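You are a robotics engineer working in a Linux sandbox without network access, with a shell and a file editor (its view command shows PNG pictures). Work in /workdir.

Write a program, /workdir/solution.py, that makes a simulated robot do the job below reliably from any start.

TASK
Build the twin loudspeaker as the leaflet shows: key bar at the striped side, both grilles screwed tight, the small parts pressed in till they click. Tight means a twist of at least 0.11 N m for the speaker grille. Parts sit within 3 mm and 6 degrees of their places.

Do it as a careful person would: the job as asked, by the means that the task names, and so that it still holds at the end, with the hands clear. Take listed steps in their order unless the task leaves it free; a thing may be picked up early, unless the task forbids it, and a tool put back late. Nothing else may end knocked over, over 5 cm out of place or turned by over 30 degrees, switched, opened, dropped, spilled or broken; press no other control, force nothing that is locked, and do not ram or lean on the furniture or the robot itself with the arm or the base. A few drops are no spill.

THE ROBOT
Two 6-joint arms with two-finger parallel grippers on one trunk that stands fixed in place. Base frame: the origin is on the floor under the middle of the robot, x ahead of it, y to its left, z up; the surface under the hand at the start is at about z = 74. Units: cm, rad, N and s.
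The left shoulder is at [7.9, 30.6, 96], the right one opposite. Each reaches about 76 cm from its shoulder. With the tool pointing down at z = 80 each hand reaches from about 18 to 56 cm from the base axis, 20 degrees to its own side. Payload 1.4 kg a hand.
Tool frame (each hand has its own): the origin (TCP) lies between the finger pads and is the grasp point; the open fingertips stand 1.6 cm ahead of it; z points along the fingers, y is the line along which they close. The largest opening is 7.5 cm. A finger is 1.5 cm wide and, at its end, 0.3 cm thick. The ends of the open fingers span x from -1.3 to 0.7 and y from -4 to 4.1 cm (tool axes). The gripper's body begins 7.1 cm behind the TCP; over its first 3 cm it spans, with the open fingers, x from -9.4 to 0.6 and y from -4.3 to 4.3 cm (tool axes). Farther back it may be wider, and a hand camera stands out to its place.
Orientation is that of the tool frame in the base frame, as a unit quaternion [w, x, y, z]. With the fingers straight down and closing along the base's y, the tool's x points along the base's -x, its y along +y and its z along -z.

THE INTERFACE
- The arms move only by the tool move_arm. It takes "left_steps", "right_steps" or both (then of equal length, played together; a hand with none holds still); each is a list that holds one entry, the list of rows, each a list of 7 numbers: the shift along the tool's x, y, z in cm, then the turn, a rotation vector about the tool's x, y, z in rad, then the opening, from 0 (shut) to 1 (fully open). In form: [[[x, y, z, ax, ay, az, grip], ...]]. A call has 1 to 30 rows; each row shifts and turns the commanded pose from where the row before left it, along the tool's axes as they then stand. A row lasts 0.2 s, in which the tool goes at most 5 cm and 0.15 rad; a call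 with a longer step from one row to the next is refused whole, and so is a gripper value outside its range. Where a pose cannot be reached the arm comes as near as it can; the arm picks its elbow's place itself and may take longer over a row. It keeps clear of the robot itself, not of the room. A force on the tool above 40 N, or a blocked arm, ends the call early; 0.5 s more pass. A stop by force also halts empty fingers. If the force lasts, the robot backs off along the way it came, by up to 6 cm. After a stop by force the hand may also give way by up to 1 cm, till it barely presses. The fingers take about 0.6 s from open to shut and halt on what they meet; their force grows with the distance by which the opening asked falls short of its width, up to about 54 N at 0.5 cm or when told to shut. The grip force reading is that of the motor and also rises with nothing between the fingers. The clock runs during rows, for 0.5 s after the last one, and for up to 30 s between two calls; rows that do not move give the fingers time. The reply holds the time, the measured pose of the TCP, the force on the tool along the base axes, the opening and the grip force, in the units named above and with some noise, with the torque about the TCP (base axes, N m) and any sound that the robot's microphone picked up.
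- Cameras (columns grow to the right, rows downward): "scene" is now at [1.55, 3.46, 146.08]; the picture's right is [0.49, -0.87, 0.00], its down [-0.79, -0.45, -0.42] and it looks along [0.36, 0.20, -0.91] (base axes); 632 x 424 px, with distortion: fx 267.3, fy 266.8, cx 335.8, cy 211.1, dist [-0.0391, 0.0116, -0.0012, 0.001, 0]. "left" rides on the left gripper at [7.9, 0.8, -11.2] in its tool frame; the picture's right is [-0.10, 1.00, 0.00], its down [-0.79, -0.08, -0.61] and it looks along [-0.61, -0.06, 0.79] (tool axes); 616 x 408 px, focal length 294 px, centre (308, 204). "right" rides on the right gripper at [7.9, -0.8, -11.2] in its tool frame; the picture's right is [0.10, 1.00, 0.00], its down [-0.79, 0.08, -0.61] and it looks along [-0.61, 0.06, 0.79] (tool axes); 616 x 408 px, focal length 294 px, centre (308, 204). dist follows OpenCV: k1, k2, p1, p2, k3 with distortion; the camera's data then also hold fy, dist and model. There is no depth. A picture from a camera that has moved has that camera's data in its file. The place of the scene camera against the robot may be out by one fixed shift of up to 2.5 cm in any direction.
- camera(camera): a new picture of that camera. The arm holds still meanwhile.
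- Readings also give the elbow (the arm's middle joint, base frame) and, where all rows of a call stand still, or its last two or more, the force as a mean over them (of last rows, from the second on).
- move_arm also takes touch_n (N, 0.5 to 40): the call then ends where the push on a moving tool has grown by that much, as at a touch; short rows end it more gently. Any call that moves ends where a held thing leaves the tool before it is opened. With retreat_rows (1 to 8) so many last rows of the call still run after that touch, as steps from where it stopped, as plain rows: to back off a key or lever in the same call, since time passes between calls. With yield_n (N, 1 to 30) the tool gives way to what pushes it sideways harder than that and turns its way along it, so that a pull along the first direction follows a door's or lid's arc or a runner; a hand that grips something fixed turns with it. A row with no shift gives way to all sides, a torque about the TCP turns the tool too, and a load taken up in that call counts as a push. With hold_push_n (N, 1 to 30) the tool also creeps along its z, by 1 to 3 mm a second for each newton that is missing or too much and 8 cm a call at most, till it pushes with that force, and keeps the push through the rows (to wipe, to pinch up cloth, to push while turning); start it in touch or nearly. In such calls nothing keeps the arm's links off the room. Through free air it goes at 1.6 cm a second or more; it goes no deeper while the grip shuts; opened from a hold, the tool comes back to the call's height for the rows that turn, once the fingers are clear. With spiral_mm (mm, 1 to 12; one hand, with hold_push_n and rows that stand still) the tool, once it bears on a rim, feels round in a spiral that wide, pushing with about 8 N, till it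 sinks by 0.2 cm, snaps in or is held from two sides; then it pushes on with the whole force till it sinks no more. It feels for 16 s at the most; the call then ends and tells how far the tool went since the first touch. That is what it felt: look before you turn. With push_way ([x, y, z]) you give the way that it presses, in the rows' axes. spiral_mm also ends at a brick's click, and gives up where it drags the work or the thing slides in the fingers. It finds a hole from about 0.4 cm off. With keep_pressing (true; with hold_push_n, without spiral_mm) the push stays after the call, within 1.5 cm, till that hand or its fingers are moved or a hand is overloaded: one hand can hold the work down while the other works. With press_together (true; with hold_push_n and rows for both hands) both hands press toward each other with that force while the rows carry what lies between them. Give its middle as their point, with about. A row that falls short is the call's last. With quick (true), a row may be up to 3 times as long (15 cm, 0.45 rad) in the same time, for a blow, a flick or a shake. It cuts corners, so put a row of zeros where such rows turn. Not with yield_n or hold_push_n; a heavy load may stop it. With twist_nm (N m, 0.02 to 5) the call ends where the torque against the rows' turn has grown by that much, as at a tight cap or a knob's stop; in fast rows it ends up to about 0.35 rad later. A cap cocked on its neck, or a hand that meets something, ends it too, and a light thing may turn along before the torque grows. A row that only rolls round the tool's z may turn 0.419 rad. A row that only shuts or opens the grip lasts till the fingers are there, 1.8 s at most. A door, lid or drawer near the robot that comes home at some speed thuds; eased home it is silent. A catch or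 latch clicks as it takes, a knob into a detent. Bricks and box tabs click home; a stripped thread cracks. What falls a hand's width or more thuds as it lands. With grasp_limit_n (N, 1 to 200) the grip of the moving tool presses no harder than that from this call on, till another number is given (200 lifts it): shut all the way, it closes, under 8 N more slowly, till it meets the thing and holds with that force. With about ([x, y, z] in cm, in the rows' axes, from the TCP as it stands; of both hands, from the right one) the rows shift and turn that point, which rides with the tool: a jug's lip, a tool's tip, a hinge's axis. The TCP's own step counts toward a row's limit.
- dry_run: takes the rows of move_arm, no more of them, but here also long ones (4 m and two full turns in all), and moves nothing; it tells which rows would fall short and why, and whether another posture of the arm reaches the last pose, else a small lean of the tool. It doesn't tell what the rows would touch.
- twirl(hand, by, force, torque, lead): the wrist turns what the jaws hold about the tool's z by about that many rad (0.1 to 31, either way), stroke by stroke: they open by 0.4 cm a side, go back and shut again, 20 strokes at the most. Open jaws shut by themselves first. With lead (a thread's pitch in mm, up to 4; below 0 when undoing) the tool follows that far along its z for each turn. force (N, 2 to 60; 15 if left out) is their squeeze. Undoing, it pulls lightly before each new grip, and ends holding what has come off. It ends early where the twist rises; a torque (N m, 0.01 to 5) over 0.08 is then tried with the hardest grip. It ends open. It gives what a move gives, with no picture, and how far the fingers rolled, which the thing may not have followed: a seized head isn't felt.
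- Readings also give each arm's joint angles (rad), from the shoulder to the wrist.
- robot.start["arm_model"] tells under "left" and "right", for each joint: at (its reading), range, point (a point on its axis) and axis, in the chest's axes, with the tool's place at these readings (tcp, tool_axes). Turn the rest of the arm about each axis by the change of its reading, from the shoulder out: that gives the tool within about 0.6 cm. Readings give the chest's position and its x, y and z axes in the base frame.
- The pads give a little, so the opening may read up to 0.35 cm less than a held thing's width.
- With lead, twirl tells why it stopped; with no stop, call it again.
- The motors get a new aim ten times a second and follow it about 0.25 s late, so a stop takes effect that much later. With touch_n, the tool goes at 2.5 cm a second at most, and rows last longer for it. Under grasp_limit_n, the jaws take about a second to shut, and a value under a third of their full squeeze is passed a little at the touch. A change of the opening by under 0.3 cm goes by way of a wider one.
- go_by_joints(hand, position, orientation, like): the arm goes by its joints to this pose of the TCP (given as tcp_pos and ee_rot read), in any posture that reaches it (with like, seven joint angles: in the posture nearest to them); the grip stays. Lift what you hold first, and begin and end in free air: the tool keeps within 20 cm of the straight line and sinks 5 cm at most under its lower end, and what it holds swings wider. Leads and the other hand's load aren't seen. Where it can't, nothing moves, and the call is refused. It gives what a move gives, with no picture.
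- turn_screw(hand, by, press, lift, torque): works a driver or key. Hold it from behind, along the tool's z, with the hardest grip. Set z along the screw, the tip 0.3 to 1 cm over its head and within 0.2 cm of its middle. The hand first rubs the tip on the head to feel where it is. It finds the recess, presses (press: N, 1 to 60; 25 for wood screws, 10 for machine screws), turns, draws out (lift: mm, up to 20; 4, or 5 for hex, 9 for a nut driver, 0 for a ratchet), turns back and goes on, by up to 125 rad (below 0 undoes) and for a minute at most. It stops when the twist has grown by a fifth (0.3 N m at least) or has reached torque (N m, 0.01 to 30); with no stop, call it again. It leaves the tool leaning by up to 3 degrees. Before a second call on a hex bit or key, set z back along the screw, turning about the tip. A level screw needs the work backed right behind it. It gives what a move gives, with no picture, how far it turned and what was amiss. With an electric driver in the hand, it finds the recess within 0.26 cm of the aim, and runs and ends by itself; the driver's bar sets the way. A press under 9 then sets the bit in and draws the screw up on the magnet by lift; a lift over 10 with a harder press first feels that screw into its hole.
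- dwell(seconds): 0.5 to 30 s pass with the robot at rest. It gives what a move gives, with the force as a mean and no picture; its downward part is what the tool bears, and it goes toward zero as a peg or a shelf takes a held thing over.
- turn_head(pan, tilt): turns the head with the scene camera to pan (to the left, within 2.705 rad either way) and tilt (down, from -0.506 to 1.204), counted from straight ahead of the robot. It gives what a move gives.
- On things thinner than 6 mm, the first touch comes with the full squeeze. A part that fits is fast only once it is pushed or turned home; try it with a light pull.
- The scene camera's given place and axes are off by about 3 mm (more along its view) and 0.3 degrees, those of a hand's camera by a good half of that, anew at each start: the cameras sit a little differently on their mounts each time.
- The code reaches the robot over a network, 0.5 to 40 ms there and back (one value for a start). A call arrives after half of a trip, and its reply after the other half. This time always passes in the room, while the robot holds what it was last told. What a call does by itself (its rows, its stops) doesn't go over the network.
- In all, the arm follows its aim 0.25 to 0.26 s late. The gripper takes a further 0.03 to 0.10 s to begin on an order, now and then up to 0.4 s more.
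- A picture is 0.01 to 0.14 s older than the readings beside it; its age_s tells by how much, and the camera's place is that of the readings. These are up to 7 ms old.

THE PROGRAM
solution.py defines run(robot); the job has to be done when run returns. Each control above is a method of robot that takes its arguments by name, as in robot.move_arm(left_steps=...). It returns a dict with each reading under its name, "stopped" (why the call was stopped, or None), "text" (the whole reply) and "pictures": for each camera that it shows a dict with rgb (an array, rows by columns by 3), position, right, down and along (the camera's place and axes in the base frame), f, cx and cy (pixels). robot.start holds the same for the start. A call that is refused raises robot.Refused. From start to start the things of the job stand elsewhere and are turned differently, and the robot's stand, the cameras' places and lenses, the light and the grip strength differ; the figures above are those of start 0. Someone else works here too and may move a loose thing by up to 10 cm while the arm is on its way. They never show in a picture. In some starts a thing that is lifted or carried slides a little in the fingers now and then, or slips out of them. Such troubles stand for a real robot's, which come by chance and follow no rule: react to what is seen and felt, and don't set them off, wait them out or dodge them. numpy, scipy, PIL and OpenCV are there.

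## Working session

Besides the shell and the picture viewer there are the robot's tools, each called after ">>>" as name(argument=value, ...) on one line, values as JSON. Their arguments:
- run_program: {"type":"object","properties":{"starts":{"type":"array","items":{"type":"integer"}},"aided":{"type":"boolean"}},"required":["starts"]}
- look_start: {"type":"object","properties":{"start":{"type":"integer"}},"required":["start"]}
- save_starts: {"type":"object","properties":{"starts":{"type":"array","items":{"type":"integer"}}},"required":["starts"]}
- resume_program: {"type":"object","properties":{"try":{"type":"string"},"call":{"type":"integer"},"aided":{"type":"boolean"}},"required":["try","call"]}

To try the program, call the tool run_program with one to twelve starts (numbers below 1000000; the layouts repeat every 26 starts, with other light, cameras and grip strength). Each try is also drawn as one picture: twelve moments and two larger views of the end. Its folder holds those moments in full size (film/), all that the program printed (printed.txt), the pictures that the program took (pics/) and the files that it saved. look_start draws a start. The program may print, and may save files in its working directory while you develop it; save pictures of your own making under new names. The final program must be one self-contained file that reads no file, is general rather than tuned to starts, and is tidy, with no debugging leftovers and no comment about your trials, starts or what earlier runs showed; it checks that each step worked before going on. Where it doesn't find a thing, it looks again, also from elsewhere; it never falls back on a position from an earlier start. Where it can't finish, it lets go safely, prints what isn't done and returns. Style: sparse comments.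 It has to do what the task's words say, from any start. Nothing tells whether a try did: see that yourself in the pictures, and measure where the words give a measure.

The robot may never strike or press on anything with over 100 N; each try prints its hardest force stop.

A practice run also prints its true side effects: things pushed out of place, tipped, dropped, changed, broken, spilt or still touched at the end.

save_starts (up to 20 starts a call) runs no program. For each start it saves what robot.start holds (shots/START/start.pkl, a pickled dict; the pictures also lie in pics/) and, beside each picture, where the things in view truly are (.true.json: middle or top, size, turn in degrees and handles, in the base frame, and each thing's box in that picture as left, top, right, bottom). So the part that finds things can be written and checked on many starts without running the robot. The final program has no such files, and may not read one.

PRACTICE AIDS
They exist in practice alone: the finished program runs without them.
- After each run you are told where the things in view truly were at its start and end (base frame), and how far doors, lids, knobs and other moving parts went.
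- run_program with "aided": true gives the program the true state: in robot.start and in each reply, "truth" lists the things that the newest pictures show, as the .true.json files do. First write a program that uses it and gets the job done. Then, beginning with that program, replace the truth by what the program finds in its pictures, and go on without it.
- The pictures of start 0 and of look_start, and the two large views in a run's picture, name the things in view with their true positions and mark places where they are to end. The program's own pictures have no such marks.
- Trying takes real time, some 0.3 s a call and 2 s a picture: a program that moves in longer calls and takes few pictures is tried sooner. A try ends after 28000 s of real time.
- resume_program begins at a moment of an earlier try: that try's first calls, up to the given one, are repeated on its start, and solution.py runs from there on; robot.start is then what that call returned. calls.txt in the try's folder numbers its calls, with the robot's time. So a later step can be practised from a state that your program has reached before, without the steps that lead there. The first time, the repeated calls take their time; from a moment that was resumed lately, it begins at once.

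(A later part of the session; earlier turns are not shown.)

```bash
cd /workdir && cat src/a_geom* src/b_track* src/c_hand*
```

```text
import numpy as np
import cv2
from scipy import ndimage
from scipy.optimize import least_squares, linear_sum_assignment
from scipy.spatial.transform import Rotation

PI = np.pi
SIDES = {"left": -1, "right": 1}
DOWN = np.diag([-1.0, 1.0, -1.0])
UP = np.array([0.0, 0.0, 1.0])
TABLE = 74.0


# ---------------------------------------------------------------- geometry

def rx(a):
    c, s = np.cos(a), np.sin(a)
    return np.array([[1, 0, 0], [0, c, -s], [0, s, c]])


def ry(a):
    c, s = np.cos(a), np.sin(a)
    return np.array([[c, 0, s], [0, 1, 0], [-s, 0, c]])


def rz(a):
    c, s = np.cos(a), np.sin(a)
    return np.array([[c, -s, 0], [s, c, 0], [0, 0, 1]])


def rotm(v):
    return cv2.Rodrigues(np.asarray(v, float))[0]


def rotv(R):
    return Rotation.from_matrix(R).as_rotvec()


def wrap(a, period=2 * PI):
    return (a + period / 2) % period - period / 2


def norm(v, axis=-1):
    return np.linalg.norm(v, axis=axis)


def unit(v):
    v = np.asarray(v, float)
    return v / np.maximum(norm(v), 1e-9)[..., None]


def skew(v):
    return np.array([[0, -v[2], v[1]], [v[2], 0, -v[0]], [-v[1], v[0], 0]])


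class Pose:
    def __init__(self, p=(0, 0, 0), R=None):
        self.p = np.array(p, float)
        self.R = np.eye(3) if R is None else np.array(R, float)

    def __matmul__(self, o):
        return Pose(self.p + self.R @ o.p, self.R @ o.R)

    def __call__(self, pts):
        return np.asarray(pts, float) @ self.R.T + self.p

    @property
    def inv(self):
        return Pose(-self.R.T @ self.p, self.R.T)

    @property
    def yaw(self):
        return np.arctan2(self.R[1, 0] - self.R[0, 1], self.R[0, 0] + self.R[1, 1])

    @property
    def tilt(self):
        return np.arccos(np.clip(self.R[2, 2], -1, 1))

    def shifted(self, d):
        return Pose(self.p + d, self.R)

    def nudged(self, x):
        """Shift by x[:3] and turn by x[3:] about its own origin, both in the parent's axes."""
        return Pose(self.p + x[:3], rotm(x[3:]) @ self.R)

    def minus(self, o):
        return np.r_[self.p - o.p, rotv(self.R @ o.R.T)]


def flat(x, y, yaw=0.0, z=TABLE):
    return Pose([x, y, z], rz(yaw))


# ---------------------------------------------------------------- kinematics

Q_LO = np.array([-2.583, -1.536, 0.035, -1.536, 0.035, -2.059])
Q_HI = np.array([3.019, 2.059, 3.054, 1.536, 3.107, 2.059])
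WRIST_TCP = np.array([4.4, 0.0, 16.63])
UPPER, FORE, BEND = 26.4, np.hypot(6, 24.5), np.arctan2(6, 24.5)


def shoulder(side):
    return np.array([6.0, -30.0 * SIDES[side], 96.0])


def chain(side, q):
    """Joint points, joint axes and the tool's pose."""
    s = SIDES[side]
    A = rz(s * q[0])
    p1 = shoulder(side)
    p2 = p1 + 2 * A[:, 0]
    p3 = p2 + UPPER * (A @ ry(q[1]))[:, 2]
    p4 = p3 + A @ ry(q[1] + q[2]) @ [-6, 0, 24.5]
    B = A @ ry(q[1] + q[2] + q[3])
    w = p4 + 7.4 * B[:, 2]
    R = B @ rx(s * (q[4] - PI / 2)) @ rz(s * q[5])
    axes = [s * UP, A[:, 1], A[:, 1], A[:, 1], s * B[:, 0], s * R[:, 2]]
    return np.array([p1, p2, p3, p4, w, w]), np.array(axes), Pose(w + R @ WRIST_TCP, R)


def fk(side, q):
    return chain(side, q)[2]


def jacobian(side, q):
    pts, axes, tool = chain(side, q)
    return np.vstack([np.cross(axes, tool.p - pts).T, axes.T])


def ik(side, pose):
    s = SIDES[side]
    w = pose.p - pose.R @ WRIST_TCP - shoulder(side)
    a = np.arctan2(w[1], w[0])
    M = rz(-a) @ pose.R
    pitch = np.arctan2(M[0, 2], M[2, 2]) % (2 * PI)
    r, z = np.hypot(w[0], w[1]) - 2 - 7.4 * np.sin(pitch), w[2] - 7.4 * np.cos(pitch)
    c = (r * r + z * z - UPPER ** 2 - FORE ** 2) / (2 * UPPER * FORE)
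    if abs(c) > 1:
        return None
    e = np.arccos(c)
    q2 = np.arctan2(r, z) - np.arctan2(FORE * np.sin(e), UPPER + FORE * c)
    return np.array([s * a, q2, e + BEND, pitch - q2 - e - BEND,
                     PI / 2 + s * np.arcsin(np.clip(-M[1, 2], -1, 1)), s * np.arctan2(M[1, 0], M[1, 1])])


def cam_mount(side):
    s = SIDES[side]
    along = unit([-0.609, 0.06 * s, 0.791])
    right = np.array([0.0975 * s, 0.995, 0.0])
    right = unit(right - along * (along @ right))
    return Pose([7.895, -0.778 * s, -11.23], np.c_[right, np.cross(along, right), along])


# ---------------------------------------------------------------- shapes and edge tracking

ANY, LIGHT, DARK, TEAL, RED, BLUE, GREEN, YELLOW, GREY, ORANGE = range(10)
CUES = unit([(0, 0, 0), (1, 1, 1), (-1, -1, -1), (-1, 0.35, 0.65), (1, -0.6, -0.4), (-0.7, -0.3, 1),
             (-0.8, 1, -0.2), (0.6, 0.4, -1), (1, -0.5, -0.5), (0.7, -0.1, -0.7)])


def circle(x, y, r, z, n=16):
    a = np.arange(n) * 2 * PI / n
    return np.c_[x + r * np.cos(a), y + r * np.sin(a), np.full(n, z)]


class Shape:
    """Solids that hide things and sampled edges, in a part's own frame.

    Seen from above, an edge has the part's material on its left. Its cues tell how that side differs
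    from the other: one for when both faces at the edge show, one for when it is an outline."""

    def __init__(self, gap=0.25):
        self.gap = gap
        self.boxes, self.drums, self.cones, self.lumps = [], [], [], []
        self.E = np.zeros((0, 11))
        self.pen(1).paint(None)

    def paint(self, colour):
        self.colour = colour
        return self

    def lump(self, P):
        if self.colour:
            self.lumps.append((np.array(P, float), self.colour))
        return self

    def pen(self, weight, crease=ANY, outline=None, under=False, rounded=0.0):
        self.ink = [weight, crease, crease if outline is None else outline, -1 if under else 1, rounded]
        return self

    def add(self, P, T):
        self.E = np.r_[self.E, np.c_[P, T, np.tile(self.ink, (len(P), 1))]]
        return self

    def line(self, a, b, trim=0.06):
        a, b = np.array(a, float), np.array(b, float)
        d, t = norm(b - a) - 2 * trim, unit(b - a)
        n = max(1, int(round(d / self.gap)))
        return self.add(a + t * (trim + (np.arange(n)[:, None] + 0.5) * d / n), np.tile(t, (n, 1)))

    def rect(self, x, y, hx, hy, z, trim=0.06, hole=False):
        xy = [(x - hx, y - hy), (x + hx, y - hy), (x + hx, y + hy), (x - hx, y + hy)][::-1 if hole else 1]
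        for a, b in zip(xy, xy[1:] + xy[:1]):
            self.line([*a, z], [*b, z], trim)
        return self

    def uprights(self, x, y, hx, hy, z0, z1):
        for a, b in ((1, 1), (1, -1), (-1, 1), (-1, -1)):
            self.line([x + a * hx, y + b * hy, z0], [x + a * hx, y + b * hy, z1])
        return self

    def ring(self, x, y, r, z, hole=False):
        n = max(12, int(round(2 * PI * r / self.gap)))
        a = (np.arange(n) + 0.5) * 2 * PI / n
        return self.add(np.c_[x + r * np.cos(a), y + r * np.sin(a), np.full(n, z)],
                        np.c_[-np.sin(a), np.cos(a), np.zeros(n)] * (-1 if hole else 1))

    def flank(self, x, y, r0, z0, r1, z1):
        self.cones.append((x, y, r0, z0, r1, z1, self.ink))
        return self

    def box(self, x, y, hx, hy, z0, z1, holes=()):
        self.boxes.append((np.array([x - hx, y - hy, z0]), np.array([x + hx, y + hy, z1]), holes))
        return self.lump([(x + a, y + b, z) for a in (-hx, hx) for b in (-hy, hy) for z in (z0, z1)])

    def drum(self, x, y, r, z0, z1, bore=0.0):
        self.drums.append((x, y, r, z0, z1, bore))
        return self.lump(np.r_[circle(x, y, r, z0), circle(x, y, r, z1)])

    def turned(self, r, z0, z1, side, top=LIGHT, rounded=0.0):
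        """A cylinder about the z axis with its edges."""
        self.drum(0, 0, r - 0.1 * rounded, z0, z1 - 0.3 * rounded)
        self.pen(1, top, top if side == ANY else side, rounded=rounded).ring(0, 0, r, z1)
        weight = 0.5 if side == ANY else 1
        return self.pen(weight, ANY, side, True).ring(0, 0, r, z0).pen(weight, side).flank(0, 0, r, z0, r, z1 - rounded)

    def block(self, hx, hy, z0, z1, side, rounded=0.0):
        cut, trim = 0.3 * rounded, rounded + 0.06
        self.box(0, 0, hx - cut, hy - cut, z0 + cut, z1 - cut)
        self.pen(1, LIGHT, LIGHT if side == ANY else side, rounded=rounded).rect(0, 0, hx, hy, z1, trim)
        return self.pen(0.5 if side == ANY else 1, ANY, side, True, rounded).rect(0, 0, hx, hy, z0, trim)

    def distance(self, P):
        """How far each point is from the nearest solid; below zero inside it."""
        out = np.full(len(P), np.inf)
        for lo, hi, _ in self.boxes:
            d = np.maximum(lo - P, P - hi)
            out = np.minimum(out, norm(np.maximum(d, 0)) + np.minimum(d.max(1), 0))
        for x, y, r, z0, z1, bore in self.drums:
            s = np.hypot(P[:, 0] - x, P[:, 1] - y)
            a, b = np.maximum(s - r, bore - s if bore else -r), np.maximum(z0 - P[:, 2], P[:, 2] - z1)
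            out = np.minimum(out, np.hypot(np.maximum(a, 0), np.maximum(b, 0)) + np.minimum(np.maximum(a, b), 0))
        return out

    def edges(self, eye):
        """Points, tangents, weights and cues of all samples, with the outlines of round bodies seen from eye."""
        rows = [self.E]
        for x, y, r0, z0, r1, z1, ink in self.cones:
            d = np.hypot(eye[0] - x, eye[1] - y)
            c = (r0 * (z1 - z0) + (r1 - r0) * (eye[2] - z0)) / max(d * (z1 - z0), 1e-6)
            if abs(c) < 0.95:
                n = max(2, int(round(np.hypot(z1 - z0, r1 - r0) / self.gap)))
                u = ((np.arange(n) + 0.5) / n)[:, None]
                for s in (1, -1):
                    a = np.arctan2(eye[1] - y, eye[0] - x) + s * np.arccos(c)
                    lo = np.array([x + r0 * np.cos(a), y + r0 * np.sin(a), z0])
                    hi = np.array([x + r1 * np.cos(a), y + r1 * np.sin(a), z1])
                    rows.append(np.c_[lo + u * (hi - lo), np.tile([*(s * unit(hi - lo)), *ink], (n, 1))])
        E = np.concatenate(rows)
        P, T = E[:, :3], E[:, 3:6]
        above = np.where((eye[2] > P[:, 2]) | (T[:, 2] != 0), 1, -1)
        out = np.cross(T, UP)
        crease = ((out * (eye - P)).sum(1) > 0.3) & (above == E[:, 9])
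        corner, graze = out + E[:, 9:10] * UP, unit(np.cross(T, eye - P))
        bulge = np.where(crease[:, None], corner * 0.707, graze * np.sign((graze * corner).sum(1))[:, None])
        return (P + E[:, 10:] * (bulge - corner), T * above[:, None], E[:, 6] * np.where(crease & (E[:, 10] > 0.06), 0.3, 1),
                np.where(crease, E[:, 7], E[:, 8]).astype(int))

    def hides(self, P, eye, grow=-0.012):
        """Which of the points P lie behind a solid, seen from eye."""
        D = eye - P
        D = np.where(np.abs(D) < 1e-9, 1e-9, D)
        out = np.zeros(len(P), bool)

        def inside(t, x, y, r):
            return np.hypot(P[:, 0] + t * D[:, 0] - x, P[:, 1] + t * D[:, 1] - y) < r

        for lo, hi, holes in self.boxes:
            a, b = (lo - grow - P) / D, (hi + grow - P) / D
            t0, t1 = np.maximum(np.minimum(a, b).max(1), 0), np.minimum(np.maximum(a, b).min(1), 1)
            hit = t0 < t1
            for x, y, r in holes:
                hit &= ~(inside(t0, x, y, r - grow) & inside(t1, x, y, r - grow))
            out |= hit
        dd = D[:, 0] ** 2 + D[:, 1] ** 2
        for x, y, r, z0, z1, bore in self.drums:
            ox, oy = P[:, 0] - x, P[:, 1] - y
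            mid = -(ox * D[:, 0] + oy * D[:, 1]) / dd
            half = np.sqrt(np.maximum(mid ** 2 - (ox ** 2 + oy ** 2 - (r + grow) ** 2) / dd, 0))
            a, b = (z0 - grow - P[:, 2]) / D[:, 2], (z1 + grow - P[:, 2]) / D[:, 2]
            t0 = np.maximum(np.maximum(mid - half, np.minimum(a, b)), 0)
            t1 = np.minimum(np.minimum(mid + half, np.maximum(a, b)), 1)
            hit = t0 < t1
            if bore:
                hit &= ~(inside(t0, x, y, bore - grow) & inside(t1, x, y, bore - grow))
            out |= hit
        return out


class View:
    """A picture, its lens, and the camera's pose as far as it is known."""

    def __init__(self, pic):
        self.rgb = np.ascontiguousarray(pic["rgb"])
        self.h, self.w = self.rgb.shape[:2]
        self.f = np.array([pic["f"], pic.get("fy", pic["f"])], float)
        self.c = np.array([pic["cx"], pic["cy"]], float) - 0.5
        self.dist = np.array(pic["dist"], float) if "dist" in pic else None
        U, _, V = np.linalg.svd(np.c_[pic["right"], pic["down"], pic["along"]])
        self.told = Pose(pic["position"], U @ V)
        self.cam = self.told
        self.blind = np.zeros((self.h, self.w), bool)
        self.soft = cv2.GaussianBlur(self.rgb.astype(np.float32), (0, 0), 0.6)
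        self.tone = 110 * np.log(1 + self.soft / 40)
        self.slope = self.owner = self.errors = self.colours = None

    def lens(self, Q):
        x = Q[..., :2] / np.maximum(Q[..., 2:], 0.5)
        if self.dist is not None:
            k1, k2, p1, p2, k3 = self.dist
            r = np.minimum((x ** 2).sum(-1), 3.0)
            a, b = x[..., 0], x[..., 1]
            g = 1 + r * (k1 + r * (k2 + r * k3))
            x = np.stack([a * g + 2 * p1 * a * b + p2 * (r + 2 * a * a),
                          b * g + p1 * (r + 2 * b * b) + 2 * p2 * a * b], -1)
        return x * self.f + self.c

    def project(self, P):
        return self.lens(self.cam.inv(P))

    def ray(self, uv):
        x = (np.asarray(uv, float) - self.c) / self.f
        one = np.ones(x.shape[:-1] + (1,))
        y = x
        for _ in range(0 if self.dist is None else 6):
            y = y + x - (self.lens(np.concatenate([y, one], -1)) - self.c) / self.f
        return np.concatenate([y, one], -1) @ self.cam.R.T

    def at_height(self, uv, z):
        d = self.ray(uv)
        return self.cam.p + d * ((z - self.cam.p[2]) / np.minimum(d[..., 2:], -1e-3))

    def clear(self, uv, border=3):
        u, v = uv[..., 0], uv[..., 1]
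        ok = (u > border) & (u < self.w - 1 - border) & (v > border) & (v < self.h - 1 - border)
        return ok & ~self.blind[np.clip(np.rint(v), 0, self.h - 1).astype(int),
                                np.clip(np.rint(u), 0, self.w - 1).astype(int)]

    def sample(self, uv, img=None):
        uv = np.asarray(uv, np.float32)
        flat_uv = uv.reshape(-1, 2)
        pad = np.zeros((-len(flat_uv) % 512, 2), np.float32)
        grid = np.r_[flat_uv, pad].reshape(-1, 512, 2)
        img = self.tone if img is None else img
        out = cv2.remap(img, grid, None, cv2.INTER_LINEAR, borderMode=cv2.BORDER_REPLICATE)
        return out.reshape(-1, *img.shape[2:])[:len(flat_uv)].reshape(*uv.shape[:-1], *img.shape[2:])

    def outline(self, shape, pose, others=()):
        """The visible edge samples of a shape: points, pixels, inward pixel normals, weights and cues."""
        eye = pose.inv(self.cam.p)
        P, T, W, C = shape.edges(eye)
        Q = self.cam.inv(pose(P))
        uv = self.lens(Q)
        k = np.flatnonzero(self.clear(uv) & (Q[:, 2] > 3))
        k = k[~shape.hides(P[k], eye)]
        for other, at, grow in others:
            k = k[~other.hides(at.inv(pose(P[k])), at.inv(self.cam.p), grow)]
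        t = (self.project(pose(P[k] + 0.01 * T[k])) - uv[k]) * 100 * shape.gap
        return P[k], uv[k], unit(t)[:, ::-1] * [1, -1], W[k] * np.minimum(norm(t) / 3, 1), C[k]

    def snap(self, uv, n, cue, reach):
        """Offset to the likeliest edge near each sample, and its strength."""
        s = np.arange(-reach - 1, reach + 1.25, 0.5)
        t = n[:, ::-1] * [1, -1]
        pts = uv[:, None, None] + s[None, :, None, None] * n[:, None, None] \
            + np.array([-1.0, 0, 1.0])[None, None, :, None] * t[:, None, None]
        prof = self.sample(pts, self.soft).mean(2)
        step = (prof[:, 2:] - prof[:, :-2]) / np.sqrt(3)
        gain = 110 / (40 + prof[:, 1:-1])

        def strength(step):
            return np.where(cue[:, None] == ANY, norm(step), (step * CUES[cue][:, None]).sum(2))

        g = strength(step * gain)
        ok = self.clear(pts[:, 1:-1, 1], 1)
        mid = g[:, 1:-1]
        peak = (mid >= g[:, :-2]) & (mid > g[:, 2:]) & (mid > 0) & ok[:, :-2] & ok[:, 2:]
        score = peak * mid / (np.abs(mid) + 8) * np.exp(-0.7 * (s[2:-2] / reach) ** 2)
        i, j = np.arange(len(uv)), score.argmax(1) + 1
        found, g = score.max(1) > 0, strength(step * gain[i, j][:, None])
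        j = np.clip(j - 1 + np.argmax([g[i, j - 1], g[i, j], g[i, j + 1]], 0), 1, g.shape[1] - 2)
        a, b, c = g[i, j - 1], g[i, j], g[i, j + 1]
        return found * (s[j + 1] + np.clip(0.25 * (a - c) / np.minimum(a - 2 * b + c, -1e-6), -0.5, 0.5)), b * found

    def shift_scores(self, uv, n, w, cue, reach):
        """How well the samples lie on edges, for every picture shift up to reach."""
        r = int(min(reach, 79))
        if self.slope is None:
            self.slope = [np.pad(cv2.Sobel(self.tone, cv2.CV_32F, i, 1 - i, scale=0.125 / 3 ** 0.5)
                                 * ~self.blind[..., None], ((80, 80), (80, 80), (0, 0))) for i in (1, 0)]
        px = np.rint(uv).astype(int) + 80
        lo, hi = px.min(0) - r, px.max(0) + r + 1
        gx, gy = (g[lo[1]:hi[1], lo[0]:hi[0]] for g in self.slope)
        way = np.rint(np.arctan2(n[:, 1], n[:, 0]) / (PI / 8)).astype(int) % np.where(cue == ANY, 8, 16)
        total = np.zeros((2 * r + 1, 2 * r + 1), np.float32)
        for c in set(cue):
            ax, ay = (gx, gy) if c == ANY else (g @ CUES[c].astype(np.float32) for g in (gx, gy))
            for k in set(way[cue == c]):
                co, si = float(np.cos(k * PI / 8)), float(np.sin(k * PI / 8))
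                across, along = ax * co + ay * si, ay * co - ax * si
                g = (across ** 2 - along ** 2).sum(2) if c == ANY else across * np.abs(across) - along ** 2
                g = np.maximum(g, 0)
                g = cv2.GaussianBlur(g / (g + 6), (0, 0), 0.8)
                pick = (cue == c) & (way == k)
                for (u, v), wk in zip(px[pick] - lo, w[pick]):
                    total += wk * g[v - r:v + r + 1, u - r:u + r + 1]
        return total / max(w.sum(), 1e-6)


class Fit:
    def __init__(self, pose, info, match, count):
        self.pose, self.info, self.match, self.count = pose, info, match, count

    def __repr__(self):
        return "match %.2f of %d" % (self.match, self.count)


def prior_info(sigma):
    return np.diag(1 / np.asarray(sigma, float) ** 2)


def track(view, shape, start, info, others=(), reaches=(5, 3, 2, 1.5, 1.5), mean=None):
    """Refine a shape's pose in a view; info is the prior's information about mean."""
    pose, mean = start, mean or start
    H, match, total = np.zeros((6, 6)), 0.0, 0.0
    for reach in reaches:
        P, uv, n, w, cue = view.outline(shape, pose, others)
        if len(P) < 6:
            return Fit(pose, np.zeros((6, 6)), 0.0, 0)
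        d, g = view.snap(uv, n, cue, reach)
        goal = ((uv + d[:, None] * n) * n).sum(1)
        sure = g * g / (g * g + 25)
        X = pose(P)
        dn = np.stack([((view.project(X + e * 0.01) - uv) * n).sum(1) * 100 for e in np.eye(3)], 1)
        J = np.c_[dn, np.cross(X - pose.p, dn)]
        scale = min(1.0, 60 / w.sum()) / 0.5 ** 2
        for width in (reach, 0.7 * reach, 0.5 * reach):
            r = goal - (view.project(pose(P)) * n).sum(1)
            k = scale * w * sure / (1 + (r / max(width, 0.6)) ** 2) ** 2
            H = J.T @ (J * k[:, None])
            pose = pose.nudged(np.linalg.solve(H + info, J.T @ (k * r) + info @ mean.minus(pose)))
        r = goal - (view.project(pose(P)) * n).sum(1)
        total = w.sum()
        match = (w * g * g / (g * g + 4) * np.exp(-(r / 0.9) ** 2)).sum() / total
    return Fit(pose, H, match, total)


def seek(view, shape, start, info, reach, others=(), nudges=np.zeros((1, 6)), reaches=(5, 4, 3, 2, 1.5, 1.5), tries=3):
    """Like track, after a coarse search over picture shifts for each of the nudged poses."""
    found = []
    for nudge in nudges:
        pose = start.nudged(nudge)
        P, uv, n, w, cue = view.outline(shape, pose, others)
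        if len(P) < 6:
            continue
        k = slice(None, None, max(1, len(P) // 300))
        score = view.shift_scores(uv[k], n[k], w[k], cue[k], reach)
        peaks = np.argwhere(score == ndimage.maximum_filter(score, 5))
        for v, u in peaks[np.argsort(-score[tuple(peaks.T)])[:tries]]:
            found.append((score[v, u], pose, pose(P).mean(0), np.array([u, v]) - len(score) // 2))
    best = Fit(start, np.zeros((6, 6)), 0.0, 0)
    for _, pose, mid, shift in sorted(found, key=lambda f: -f[0])[:tries]:
        at = view.project(mid)
        G = np.stack([(view.project(mid + e * 0.01) - at) * 100 for e in np.eye(3)], 1)
        J = np.c_[G, -G @ skew(mid - pose.p)]
        pose = pose.nudged(np.linalg.solve(J.T @ J + info, J.T @ shift))
        fit = track(view, shape, pose, info, others, reaches, start)
        if fit.match > best.match:
            best = fit
    return best


# ---------------------------------------------------------------- the hand

OPEN = 7.5
TIP = 1.58


def finger_shape(width):
    """The outlines of both fingers as their own camera sees them."""
    S = Shape(0.14).pen(1, DARK)
    outer = [(0.593, 0.31, 1.4), (0.593, 0.782, -1.2), (0.593, 2.041, -4.2)]
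    inner = [(-4.483, 0.189, -3), (-2.554, 0.088, -0.6), (-1.704, 0.046, 0.4), (-0.777, 0.013, 1.2)]
    for s in (1, -1):
        for line in (outer, inner, [(0.593, 0.24, 1.503), (0.593, 0.02, 1.503)]):
            P = ((np.array(line) + [0, width / 2, 0]) * [1, s, 1])[::-s]
            for a, b in zip(P, P[1:]):
                S.line(a, b, 0.01)
    return S


def gripper_mask(view, mount, width):
    """The pixels of a hand camera that its own gripper covers."""
    mask = np.zeros((view.h, view.w), np.uint8)
    mask[284:] = 1
    tip = [(0.6, 0, 1.5), (0.6, 0.28, 1.5), (-0.4, 0, 1.55), (-0.4, 0.28, 1.55)]
    mid = [(0.6, 0.1, -1.2), (0.6, 0.78, -1.2), (-1.68, 0.05, 0.4), (-3.05, 0.12, -1.2)]
    root = [(0.6, 2.3, -4.8), (0.6, 2.65, -5.5), (0.6, 2.65, -7), (0.6, 0.3, -5.5), (-6.6, 0.3, -5.5)]
    for s in (1, -1):
        for part in (tip + mid, mid + root):
            pts = (np.array(part) + [0, width / 2, 0]) * [1, s, 1]
            cv2.fillConvexPoly(mask, cv2.convexHull(np.rint(view.lens(mount.inv(pts))).astype(np.int32)), 1)
    return cv2.dilate(mask, np.ones((3, 3), np.uint8)) > 0


def finger_surface():
    pts = []
    for i, z in enumerate(np.r_[np.arange(TIP, -3, -0.22), -3.3, -3.8, -4.3, -4.8, -5.4, -6]):
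        back = np.interp(z, [-7, -5.5, 0.4, 1.2, TIP], [-7.2, -6.6, -1.7, -0.8, -0.45])
        thick = np.interp(z, [-5.5, -1.2, TIP], [2.6, 0.78, 0.28])
        xs = np.linspace(back, 0.6, 2 if i % 3 else int(min(2.5 + (0.6 - back) / 0.8, 6)))
        pts += [(x, thick, z) for x in xs] + [(x, 0, z) for x in (back, 0.6)]
    return np.array(pts)


FINGER = finger_surface()


def finger_points(width):
    one = FINGER + [0, width / 2, 0]
    return np.r_[one, one * [1, -1, 1]]


def body_points(side):
    """Points of the gripper's body, wrist and camera, and how much room each needs around it."""
    body = [(x, y, -7.1) for x in (-9.4, -7, -4.5, -2, 0.7) for y in (-5.5, -3.3, -1.1, 1.1, 3.3, 5.5)]
    body += [(x, y, -10.2) for x in (-9.4, 0.7) for y in (-5.5, 0, 5.5)]
    wrist = [(-4.4, 0, z) for z in (-14, -18, -22, -26)]
    lens = cam_mount(side)([(x, y, z) for x in (-1.2, 1.2) for y in (-1.2, 1.2) for z in (-2.4, 0)])
    return np.r_[body, wrist, lens, [(2, 0, -13), (5, 0, -12.6)]], np.r_[[0.5] * 36, [5] * 4, [0.1] * 8, 1.2, 1.2]
```

```bash
cd /workdir && cat src/d_parts.py src/e_belief.py src/g_things.py
```

```text
# ---------------------------------------------------------------- the parts
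# Each frame has its origin under the part's middle. The case's striped side faces -y.

POSTS = [(a * 9.9, b * 4.4) for a in (-1, 1) for b in (1, -1)]
COLLARS = [(-6.4, 1.2), (6.4, 1.2)]
KEYS = {"red": -5.0, "white": -2.2, "yellow": 0.6, "knob": 4.6}
SOCKET = (-2.2, 0.5)
DECK = 4.4


def case_shape():
    S = Shape().paint("teal").box(0, 0, 11.1, 5.6, 0, 0.4)
    for s in (1, -1):
        S.box(0, s * 5.69, 11.3, 0.11, 0, 5).box(s * 11.19, 0, 0.11, 5.8, 0, 5)
    S.pen(1, LIGHT, TEAL).rect(0, 0, 11.28, 5.78, 5, 0.4)
    S.pen(0.7, LIGHT).rect(0, 0, 11.055, 5.555, 5, 0.3, hole=True)
    S.paint(None)
    for x, y in POSTS:
        S.box(x, y, 0.795, 0.795, 0.4, 4.41).pen(1, LIGHT).rect(x, y, 0.795, 0.795, 4.41, 0.25)
        S.pen(1.5, LIGHT).rect(x, y, 0.29, 0.29, 4.41, 0.05, hole=True)
    S.pen(0.7, LIGHT)
    for x, y, u, v, half in ((5, 3.8, 2.79, 1.47, 0.45), (-5, 3.8, 2.79, 1.47, 0.45), (-4.8, -1.4, 3.79, 2.13, 0.7)):
        for a in (1, -1):
            for b in (1, -1):
                for bar in ((x + a * u, y + b * (v - half + 0.09), 0.09, half),
                            (x + a * (u - half + 0.09), y + b * v, half, 0.09)):
                    S.box(*bar, 0.4, 1.31).rect(*bar, 1.31, 0.1)
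    for a in (1, -1):
        S.ring(4.8 + a * 2.7, -1.4 + a * 1.7, 0.29, 0.85)
    return S


def baffle_shape(loose):
    S = Shape().paint("slate")
    holes = [(*c, 1.955) for c in COLLARS] + [(0, 3.3, 1.03), (0, -0.5, 1.03)] + [(*p, 0.32) for p in POSTS]
    S.box(0, 0, 10.94, 5.44, 0.02, 0.48, holes)
    if loose:
        S.pen(1, LIGHT, DARK).rect(0, 0, 10.94, 5.44, 0.48, 0.2).pen(1, DARK).rect(0, 0, 10.94, 5.44, 0.02, 0.2)
    for x, y, r in holes:
        S.pen(1 if r > 1 else 2, LIGHT, DARK if loose else ANY).ring(x, y, r, 0.48, hole=True)
        if loose:
            S.pen(1, DARK).ring(x, y, r, 0.02, hole=True)
    S.pen(0.6, LIGHT)
    for x, y in COLLARS:
        S.drum(x, y, 2.495, 0.48, 0.92, 2.31).ring(x, y, 2.495, 0.92).ring(x, y, 2.31, 0.92, hole=True)
    S.box(0, -3.8, 6.6, 1.2, 0.48, 1.4).rect(0, -3.8, 6.6, 1.2, 1.4, 0.3)
    for name, x in KEYS.items():
        S.pen(2, LIGHT).ring(x, -3.8, 0.32, 1.4, hole=True)
        if name != "knob":
            S.pen(1.2, LIGHT).ring(x, -3.8, 0.72, 1.4, hole=True).ring(x, -3.8, 0.91, 1.4)
    return S


def pin_shape(paint, cue, r, z0, z1, bevel):
    """A round head on a stem with a ball end."""
    S = Shape(0.12).paint("dim").lump(np.r_[circle(0, 0, 0.25, 0), circle(0, 0, 0.25, z0)])
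    S.paint("mirror" if paint == "silver" else paint).drum(0, 0, r - 0.015, z0, z1 - bevel)
    S.paint(paint).drum(0, 0, r - bevel, z1 - bevel, z1 - 0.5 * bevel)
    S.paint(None).drum(0, 0, 0.22, 0.2, z0).drum(0, 0, 0.14, 0.07, 0.2)
    if bevel > 0.1:
        S.pen(1, ANY, cue, rounded=1.55 * bevel).ring(0, 0, r, z1).pen(0.4).ring(0, 0, r - bevel, z1)
        S.pen(0.5, LIGHT, cue).ring(0, 0, r, z1 - bevel)
    else:
        S.pen(1.5, ANY if paint == "silver" else LIGHT, cue).ring(0, 0, r - 0.3 * bevel, z1 - 0.3 * bevel)
    weight = 0.5 if paint == "silver" else 1
    S.pen(weight, ANY, cue, True, 0.03).ring(0, 0, r, z0).pen(weight, cue).flank(0, 0, r, z0, r, z1 - 0.13)
    return S.flank(0, 0, 0.25, 0.2, 0.25, z0).pen(2 * weight, ANY, cue, True, 0.24).ring(0, 0, 0.25, 0)


def tube_shape():
    S = Shape(0.16).paint("orange").drum(0, 0, 0.98, 0, 2.8).turned(1.35, 2.8, 3.4, ORANGE, rounded=0.12)
    S.pen(1, ORANGE).flank(0, 0, 0.98, 0.1, 0.98, 2.8).pen(1, ANY, ORANGE, True).ring(0, 0, 0.98, 0)
    return S.pen(1, LIGHT).ring(0, 0, 0.825, 3.4, hole=True)


def tweeter_shape():
    S = Shape(0.16).paint("steel").drum(0, 0, 0.98, 0, 1.11).turned(1.35, 1.11, 1.73, ANY, ANY, 0.13)
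    S.pen(0.5).flank(0, 0, 0.98, 0.1, 0.98, 1.11).pen(0.5, under=True).ring(0, 0, 0.98, 0)
    S.paint("black").lump(np.r_[circle(0, 0, 0.78, 1.73), circle(0, 0, 0.45, 2.07), [(0, 0, 2.2)]])
    return S.paint(None).drum(0, 0, 0.6, 1.73, 1.98).pen(1.5, LIGHT).ring(0, 0, 0.79, 1.73, hole=True)


def driver_shape():
    S = Shape(0.22).paint("steel").drum(0, 0, 1.28, 0, 1.02).pen(0.5).flank(0, 0, 1.28, 0, 1.28, 1.02).ring(0, 0, 1.28, 0)
    S.paint("black").lump(np.r_[circle(0, 0, 1.3, 1.02), circle(0, 0, 2.06, 2.31)]).turned(2.2, 2.31, 3, DARK)
    S.paint(None).drum(0, 0, 1.28, 1.02, 2.31).drum(0, 0, 1.65, 1.7, 2.31)
    return S.flank(0, 0, 1.3, 1.02, 2.06, 2.31).pen(1, ANY, DARK, True).ring(0, 0, 1.28, 1.02)


def seated_driver_shape():
    S = Shape(0.22).drum(0, 0, 1.28, 0, 2.31).drum(0, 0, 2.19, 2.31, 2.98, 1.95)
    return S.pen(1, LIGHT, ANY).ring(0, 0, 2.2, 3).pen(1, LIGHT).ring(0, 0, 1.94, 3, hole=True).pen(0.5).ring(0, 0, 0.69, 2.44)


def grille_shape():
    return Shape().paint("cream").turned(2.95, 0, 1.0, ANY).drum(0, 0, 2.5, 1.0, 1.12)


def pad_shape():
    return Shape(0.2).paint("foam").block(2.5, 1.2, 0.05, 1.95, ANY, 0.05).pen(0.5).uprights(0, 0, 2.5, 1.2, 0.1, 1.9)


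def battery_shape():
    S = Shape(0.22).paint("blue").block(3.5, 1.86, 0, 1.8, BLUE, 0.55)
    return S.paint("white").box(0, 0, 0.82, 1.22, 1.7, 1.8).pen(1, BLUE).rect(0, 0, 0.82, 1.22, 1.8, hole=True)


def radio_shape():
    S = Shape(0.12).paint("gold").box(0, 0, 0.15, 0.6, 0, 0.6).pen(0.5, ANY, YELLOW, True).rect(0, 0, 0.15, 0.6, 0.03)
    S.paint("red").box(0, 0, 0.92, 1.3, 0.6, 0.7)
    S.pen(1, ANY, RED, True).rect(0, 0, 0.92, 1.3, 0.62).pen(1, ANY, RED).rect(0, 0, 0.92, 1.3, 0.7)
    S.box(0, 0, 0.8, 1.12, 0.7, 1.35).pen(1, LIGHT, RED).rect(0, 0, 0.8, 1.12, 1.35)
    return S.paint("steel").box(0, 0, 0.61, 0.82, 1.35, 1.38).pen(1.5, RED).rect(0, 0, 0.61, 0.82, 1.38, hole=True)


def amplifier_shape():
    S = Shape(0.18).paint("green").box(0, 0, 3.3, 2.3, 0, 0.16)
    S.pen(1, LIGHT, GREEN).rect(0, 0, 3.3, 2.3, 0.16, 0.15).pen(1, ANY, GREEN, True).rect(0, 0, 3.3, 2.3, 0, 0.15)
    S.paint("steel").box(0.5, 0, 1.11, 1.11, 0.16, 1.35).pen(0.6, GREY).rect(0.5, 0, 1.11, 1.11, 0.16)
    S.pen(0.6, LIGHT).rect(0.5, 0, 1.11, 1.11, 1.35)
    S.paint("black").box(*SOCKET, 0.44, 0.95, 0.16, 0.83).pen(1, LIGHT, GREY).rect(*SOCKET, 0.44, 0.95, 0.83)
    S.pen(1, DARK).rect(*SOCKET, 0.44, 0.95, 0.16).pen(1, LIGHT).rect(*SOCKET, 0.17, 0.63, 0.83, 0.02, hole=True)
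    for s in (1, -1):
        S.pen(1.5, GREEN).ring(s * 2.7, s * 1.7, 0.21, 0.16, hole=True)
    for y in (-0.55, -1.52):
        S.drum(2.65, y, 0.36, 0.16, 1.3).pen(0.4, GREY).ring(2.65, y, 0.36, 1.3).flank(2.65, y, 0.36, 0.16, 0.36, 1.3)
    return S


def rack_shape():
    return Shape(0.3).paint("navy").block(10.05, 4.38, 0, 1.17, BLUE)


def leaflet_shape():
    S = Shape().paint("white").lump([(x, y, z) for y in (-21, 21) for x, z in ((0, 0), (15, 24.5), (18, 0))]).paint(None)
    for u in np.arange(12) / 12:
        S.box(9 + 7 * u, 0, 9 - 7 * u, 20.7, 25 * u, 25 * u + 2.1)
    return S


class Kind:
    """period is the turn about z that leaves the part as it was, 0 for a round one.
    A grip is a point between the pads, the way they close (None for any), the width, and how far out on the fingers."""

    def __init__(self, shape, count, period, grips=(), mass=0.01):
        self.shape, self.count, self.period, self.grips, self.mass = shape, count, period, grips, mass
        self.hull = np.concatenate([P for P, _ in shape.lumps])
        self.size = np.ptp(self.hull, axis=0).max()
        bulk = [np.ptp(P, axis=0).prod() for P, _ in shape.lumps]
        self.centre = np.average([P.mean(0) for P, _ in shape.lumps], 0, bulk)
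        self.radius = norm(self.hull - self.centre).max()
        self.skin = np.r_[self.hull, shape.E[::4, :3]] if self.size > 4.5 else self.hull
        self.paints = {colour for _, colour in shape.lumps}
        self.rests = [np.eye(3)]
        for turn, span in ((rx, 181), (ry, 181 if period else 0)):
            ways = [turn(a) for a in np.radians(np.arange(-2, span + 4, 2))]
            high = [((self.centre - self.hull) @ R[2]).max() for R in ways]
            self.rests += [ways[i] for i in range(8, len(ways) - 1) if high[i - 1] > high[i] <= high[i + 1]]

    def resting(self, x, y, R, floor=TABLE):
        """The pose with the centre over x, y and the lowest point on the floor."""
        return Pose(np.r_[[x, y] - (R @ self.centre)[:2], floor - (self.hull @ R[2]).min() * (R[2, 2] < 0.9999)], R)


def kinds():
    def round_kind(shape, count, z, width, out):
        return Kind(shape, count, 0, [((0, 0, z), None, width, out)])

    walls = [((x, s * 5.67, 4.0), PI / 2, 0.25, 0.6) for s in (1, -1) for x in (0, -2, 2, -4, 4, -6, 6)]
    walls += [((s * 11.17, y, 3.7), 0, 0.25, 0.6) for s in (1, -1) for y in (0, -1.5, 1.5)]
    out = {
        "case": Kind(case_shape(), 1, 2 * PI, walls, 0.27),
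        "rack": Kind(rack_shape(), 1, PI),
        "leaflet": Kind(leaflet_shape(), 1, 2 * PI),
        "baffle": Kind(baffle_shape(True), 1, 2 * PI, [((x, -3.8, 1.05), PI / 2, 2.4, 1.15) for x in (0, -1.5, 1.5, -3, 3)], 0.12),
        "pad": Kind(pad_shape(), 2, PI, [((0, 0, 1.5), 0, 5.0, 1.0), ((0, 0, 1.3), PI / 2, 2.4, 0.8)]),
        "battery": Kind(battery_shape(), 1, PI, [((0, 0, 1.0), PI / 2, 3.7, 0.9), ((0, 0, 1.0), 0, 7.0, 0.9)], 0.06),
        "amplifier": Kind(amplifier_shape(), 1, 2 * PI, [((0.5, 0, 0.9), way, 2.2, 1.1) for way in (PI / 2, 0)], 0.02),
        "radio": Kind(radio_shape(), 1, PI, [((0, 0, 1.15), PI / 2, 2.24, 1.33), ((0, 0, 1.15), 0, 1.6, 1.33)]),
        "rivet": round_kind(pin_shape("cream", ANY, 0.695, 1.355, 1.98, 0.14), 4, 1.65, 1.4, 1.2),
        "driver": round_kind(driver_shape(), 2, 2.8, 4.4, 1.33),
        "grille": round_kind(grille_shape(), 2, 0.65, 5.9, 1.2),
        "tube": round_kind(tube_shape(), 1, 3.1, 2.7, 1.2),
        "tweeter": round_kind(tweeter_shape(), 1, 1.42, 2.7, 1.2),
        "knob": round_kind(pin_shape("silver", ANY, 1.06, 0.82, 2.15, 0.07), 1, 1.6, 2.1, 1.05),
    }
    for name, cue in (("yellow", YELLOW), ("white", ANY), ("red", RED)):
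        out[name] = round_kind(pin_shape(name, cue, 0.69, 0.82, 1.55, 0.06), 1, 1.22, 1.4, 1.2)
    return out


KINDS = kinds()
SEATED = {"baffle": baffle_shape(False), "driver": seated_driver_shape()}


# ---------------------------------------------------------------- what is believed

class Belief:
    """One Kalman filter over the errors of the arms and cameras and the poses of all things."""

    def __init__(self):
        self.x, self.P, self.things, self.spare = np.zeros(0), np.zeros((0, 0)), [], []

    def restart(self, x, P):
        self.x, self.P, self.things[:], self.spare = x.copy(), P.copy(), [], []

    def block(self, sigma):
        n, m = len(self.x), len(sigma)
        if not self.spare:
            self.x, self.P = np.pad(self.x, (0, m)), np.pad(self.P, (0, m))
        at = self.spare.pop() if self.spare else slice(n, n + m)
        self.reset(at, sigma)
        return at

    def release(self, at):
        self.spare.append(at)

    def reset(self, at, sigma):
        self.P[at] = self.P[:, at] = 0
        self.loosen(at, sigma)

    def loosen(self, at, sigma):
        self.P[at, at] += np.diag(np.square(sigma))

    def loosen_along(self, at, way):
        way = np.pad(way, (0, 3))
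        self.P[at, at] += np.outer(way, way)

    def fade(self, at, keep, sigma):
        self.x[at] *= keep
        self.P[at] *= keep
        self.P[:, at] *= keep
        self.loosen(at, np.asarray(sigma) * np.sqrt(1 - keep ** 2))

    def rows(self, *parts):
        G = np.zeros((len(parts[0][1]), len(self.x)))
        for at, J in parts:
            G[:, at] += J
        return G

    def spread(self, G):
        return G @ self.P @ G.T

    def redefine(self, at, G):
        """From now on the states at stand for G x."""
        self.P[at] = G @ self.P
        self.P[:, at] = self.P @ G.T

    def know(self, G, change, sigma):
        """G x is found to be off by change, give or take sigma."""
        K = self.P @ G.T @ np.linalg.inv(self.spread(G) + np.diag(np.square(sigma)))
        self.update(K @ change, K @ G @ self.P)

    def learn(self, G, S, change, info):
        """G x had the covariance S, and a measurement with that information has moved it by change."""
        K = self.P @ G.T @ np.linalg.inv(S)
        self.update(K @ change, K @ (S - np.linalg.inv(np.linalg.inv(S) + info)) @ K.T)

    def update(self, step, gain):
        self.x += step
        self.P -= (gain + gain.T) / 2
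        for thing in self.things:
            thing.local = thing.local.nudged(self.x[thing.at])
            self.x[thing.at] = 0


def carried(point, to):
    """Maps a small shift and turn about point to the same motion about to."""
    T = np.eye(6)
    T[:3, 3:] = -skew(to - point)
    return T


# ---------------------------------------------------------------- the head and the things

class Head:
    def __init__(self, robot, belief):
        self.robot, self.belief = robot, belief
        self.at = belief.block([1.2, 1.2, 1.2, 0.006, 0.006, 0.006])

    def view(self, pic=None):
        view = View(pic or self.robot.camera(camera="scene")["pictures"]["scene"])
        view.owner = self
        self.place_camera(view)
        return view

    def place_camera(self, view):
        view.cam, view.errors = view.told.nudged(self.belief.x[self.at]), (self.at, np.eye(6))


def lineage(thing):
    return lineage(thing.parent) + [thing] if isinstance(thing.parent, Thing) else [thing]


class Thing:
    """Its pose is kept against its parent: the room, a hand or another thing."""

    def __init__(self, belief, name, pose, spread):
        self.belief, self.name, self.kind = belief, name, KINDS[name]
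        self.shape, self.sure, self.fitted, self.clicked, self.astray = self.kind.shape, False, False, False, False
        self.at, self.lead, self.home, self.turned, self.twists = belief.block(np.ones(6)), 0.0, None, 0.0, []
        self.put(pose, spread)
        belief.things.append(self)

    def __repr__(self):
        return "%s at %.1f, %.1f" % (self.name, *self.centre[:2])

    def put(self, pose, spread, turn=None):
        self.parent, self.local = None, pose
        lean = 0.001 if pose.tilt < 0.01 else 0.04
        turn = turn or min(spread / self.kind.radius, 0.15) * (1 if self.kind.period or lean > 0.01 else 0.05)
        self.belief.reset(self.at, [spread, spread, 0.01 + lean, lean, lean, turn])

    def stir(self, shift, turn, rise=0.0, lean=0.0):
        self.belief.loosen(self.at, [shift, shift, rise, lean, lean, turn])

    @property
    def pose(self):
        return self.local if self.parent is None else self.parent.pose @ self.local

    @property
    def centre(self):
        return self.pose(self.kind.centre)

    def errors(self):
        if self.parent is None:
            return self.belief.rows((self.at, np.eye(6)))
        base = self.parent.pose
        return self.belief.rows((self.at, np.kron(np.eye(2), base.R))) \
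            + carried(base.p, base(self.local.p)) @ self.parent.errors()

    def attach(self, parent):
        pose, G = self.pose, self.errors()
        if parent is not None:
            base = parent.pose
            G = np.kron(np.eye(2), base.R.T) @ (G - carried(base.p, pose.p) @ parent.errors())
            pose = base.inv @ pose
        self.belief.redefine(self.at, G)
        self.parent, self.local = parent, pose

    def expected(self, view):
        """How the thing's apparent pose hangs on the belief, and its covariance."""
        at, A = view.errors
        p = self.pose.p
        G = self.errors() - self.belief.rows((at, carried(view.cam.p, p) @ A))
        ray = p - view.cam.p
        S = self.belief.spread(G) + np.diag(np.square([0.012] * 3 + [0.0012 + 0.025 / self.kind.size ** 2] * 3))
        blur = 0.0012 if self.name in LARGE else (0.003 if self.kind.size > 4.5 else 0.005) * (1 + isinstance(self.parent, Arm))
        S[:3, :3] += np.outer(ray, ray) * (blur * norm(ray) / self.kind.size) ** 2
        return G, S

    def sight(self, view, others=(), least=0.45):
        """Find it in a view near where it is expected."""
        G, S = self.expected(view)
        pose, size = self.pose, self.kind.size
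        across = np.linalg.svd([pose.p - view.cam.p])[2][1:]
        reach = 3 * np.sqrt(np.linalg.eigvalsh(across @ S[:3, :3] @ across.T)[-1]) * view.f[0] / norm(pose.p - view.cam.p)
        info = np.linalg.inv(S)
        if reach < 3.5:
            fit = track(view, self.shape, pose, info, others, (3, 2, 1.5, 1.5))
        else:
            steps = min(int(2 * np.sqrt(S[5, 5]) * size / 1.2), 12)
            turns = np.outer(np.arange(-steps, steps + 1), [0, 0, 0, 0, 0, 1.2 / size])
            fit = seek(view, self.shape, pose, info, min(reach, 70), others, turns)
        if self.name in LARGE and view.dist is None:
            least = max(least, 0.62 if reach > 12 else 0.54)
            if reach > 6 and fit.match < 0.68 and fit.count > 100:
                nudges = np.random.default_rng(0).multivariate_normal(np.zeros(6), 1.5 * S, 20)
                nudges[:, :3] -= nudges[:, :3] @ across.T @ across
                fit = max(fit, seek(view, self.shape, pose, info, min(reach, 70), others, nudges, tries=5), key=lambda f: f.match)
        change = fit.pose.minus(pose)
        fit.surprise = change @ np.linalg.solve(S, change)
        fit.good = fit.match > least and fit.surprise < 40 and fit.count > (25 if self.name in LARGE and reach > 3.5 else 5)
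        return fit

    def accept(self, view, fit):
        G, S = self.expected(view)
        self.belief.learn(G, S, fit.pose.minus(self.pose), fit.info)
        view.owner.place_camera(view)
```

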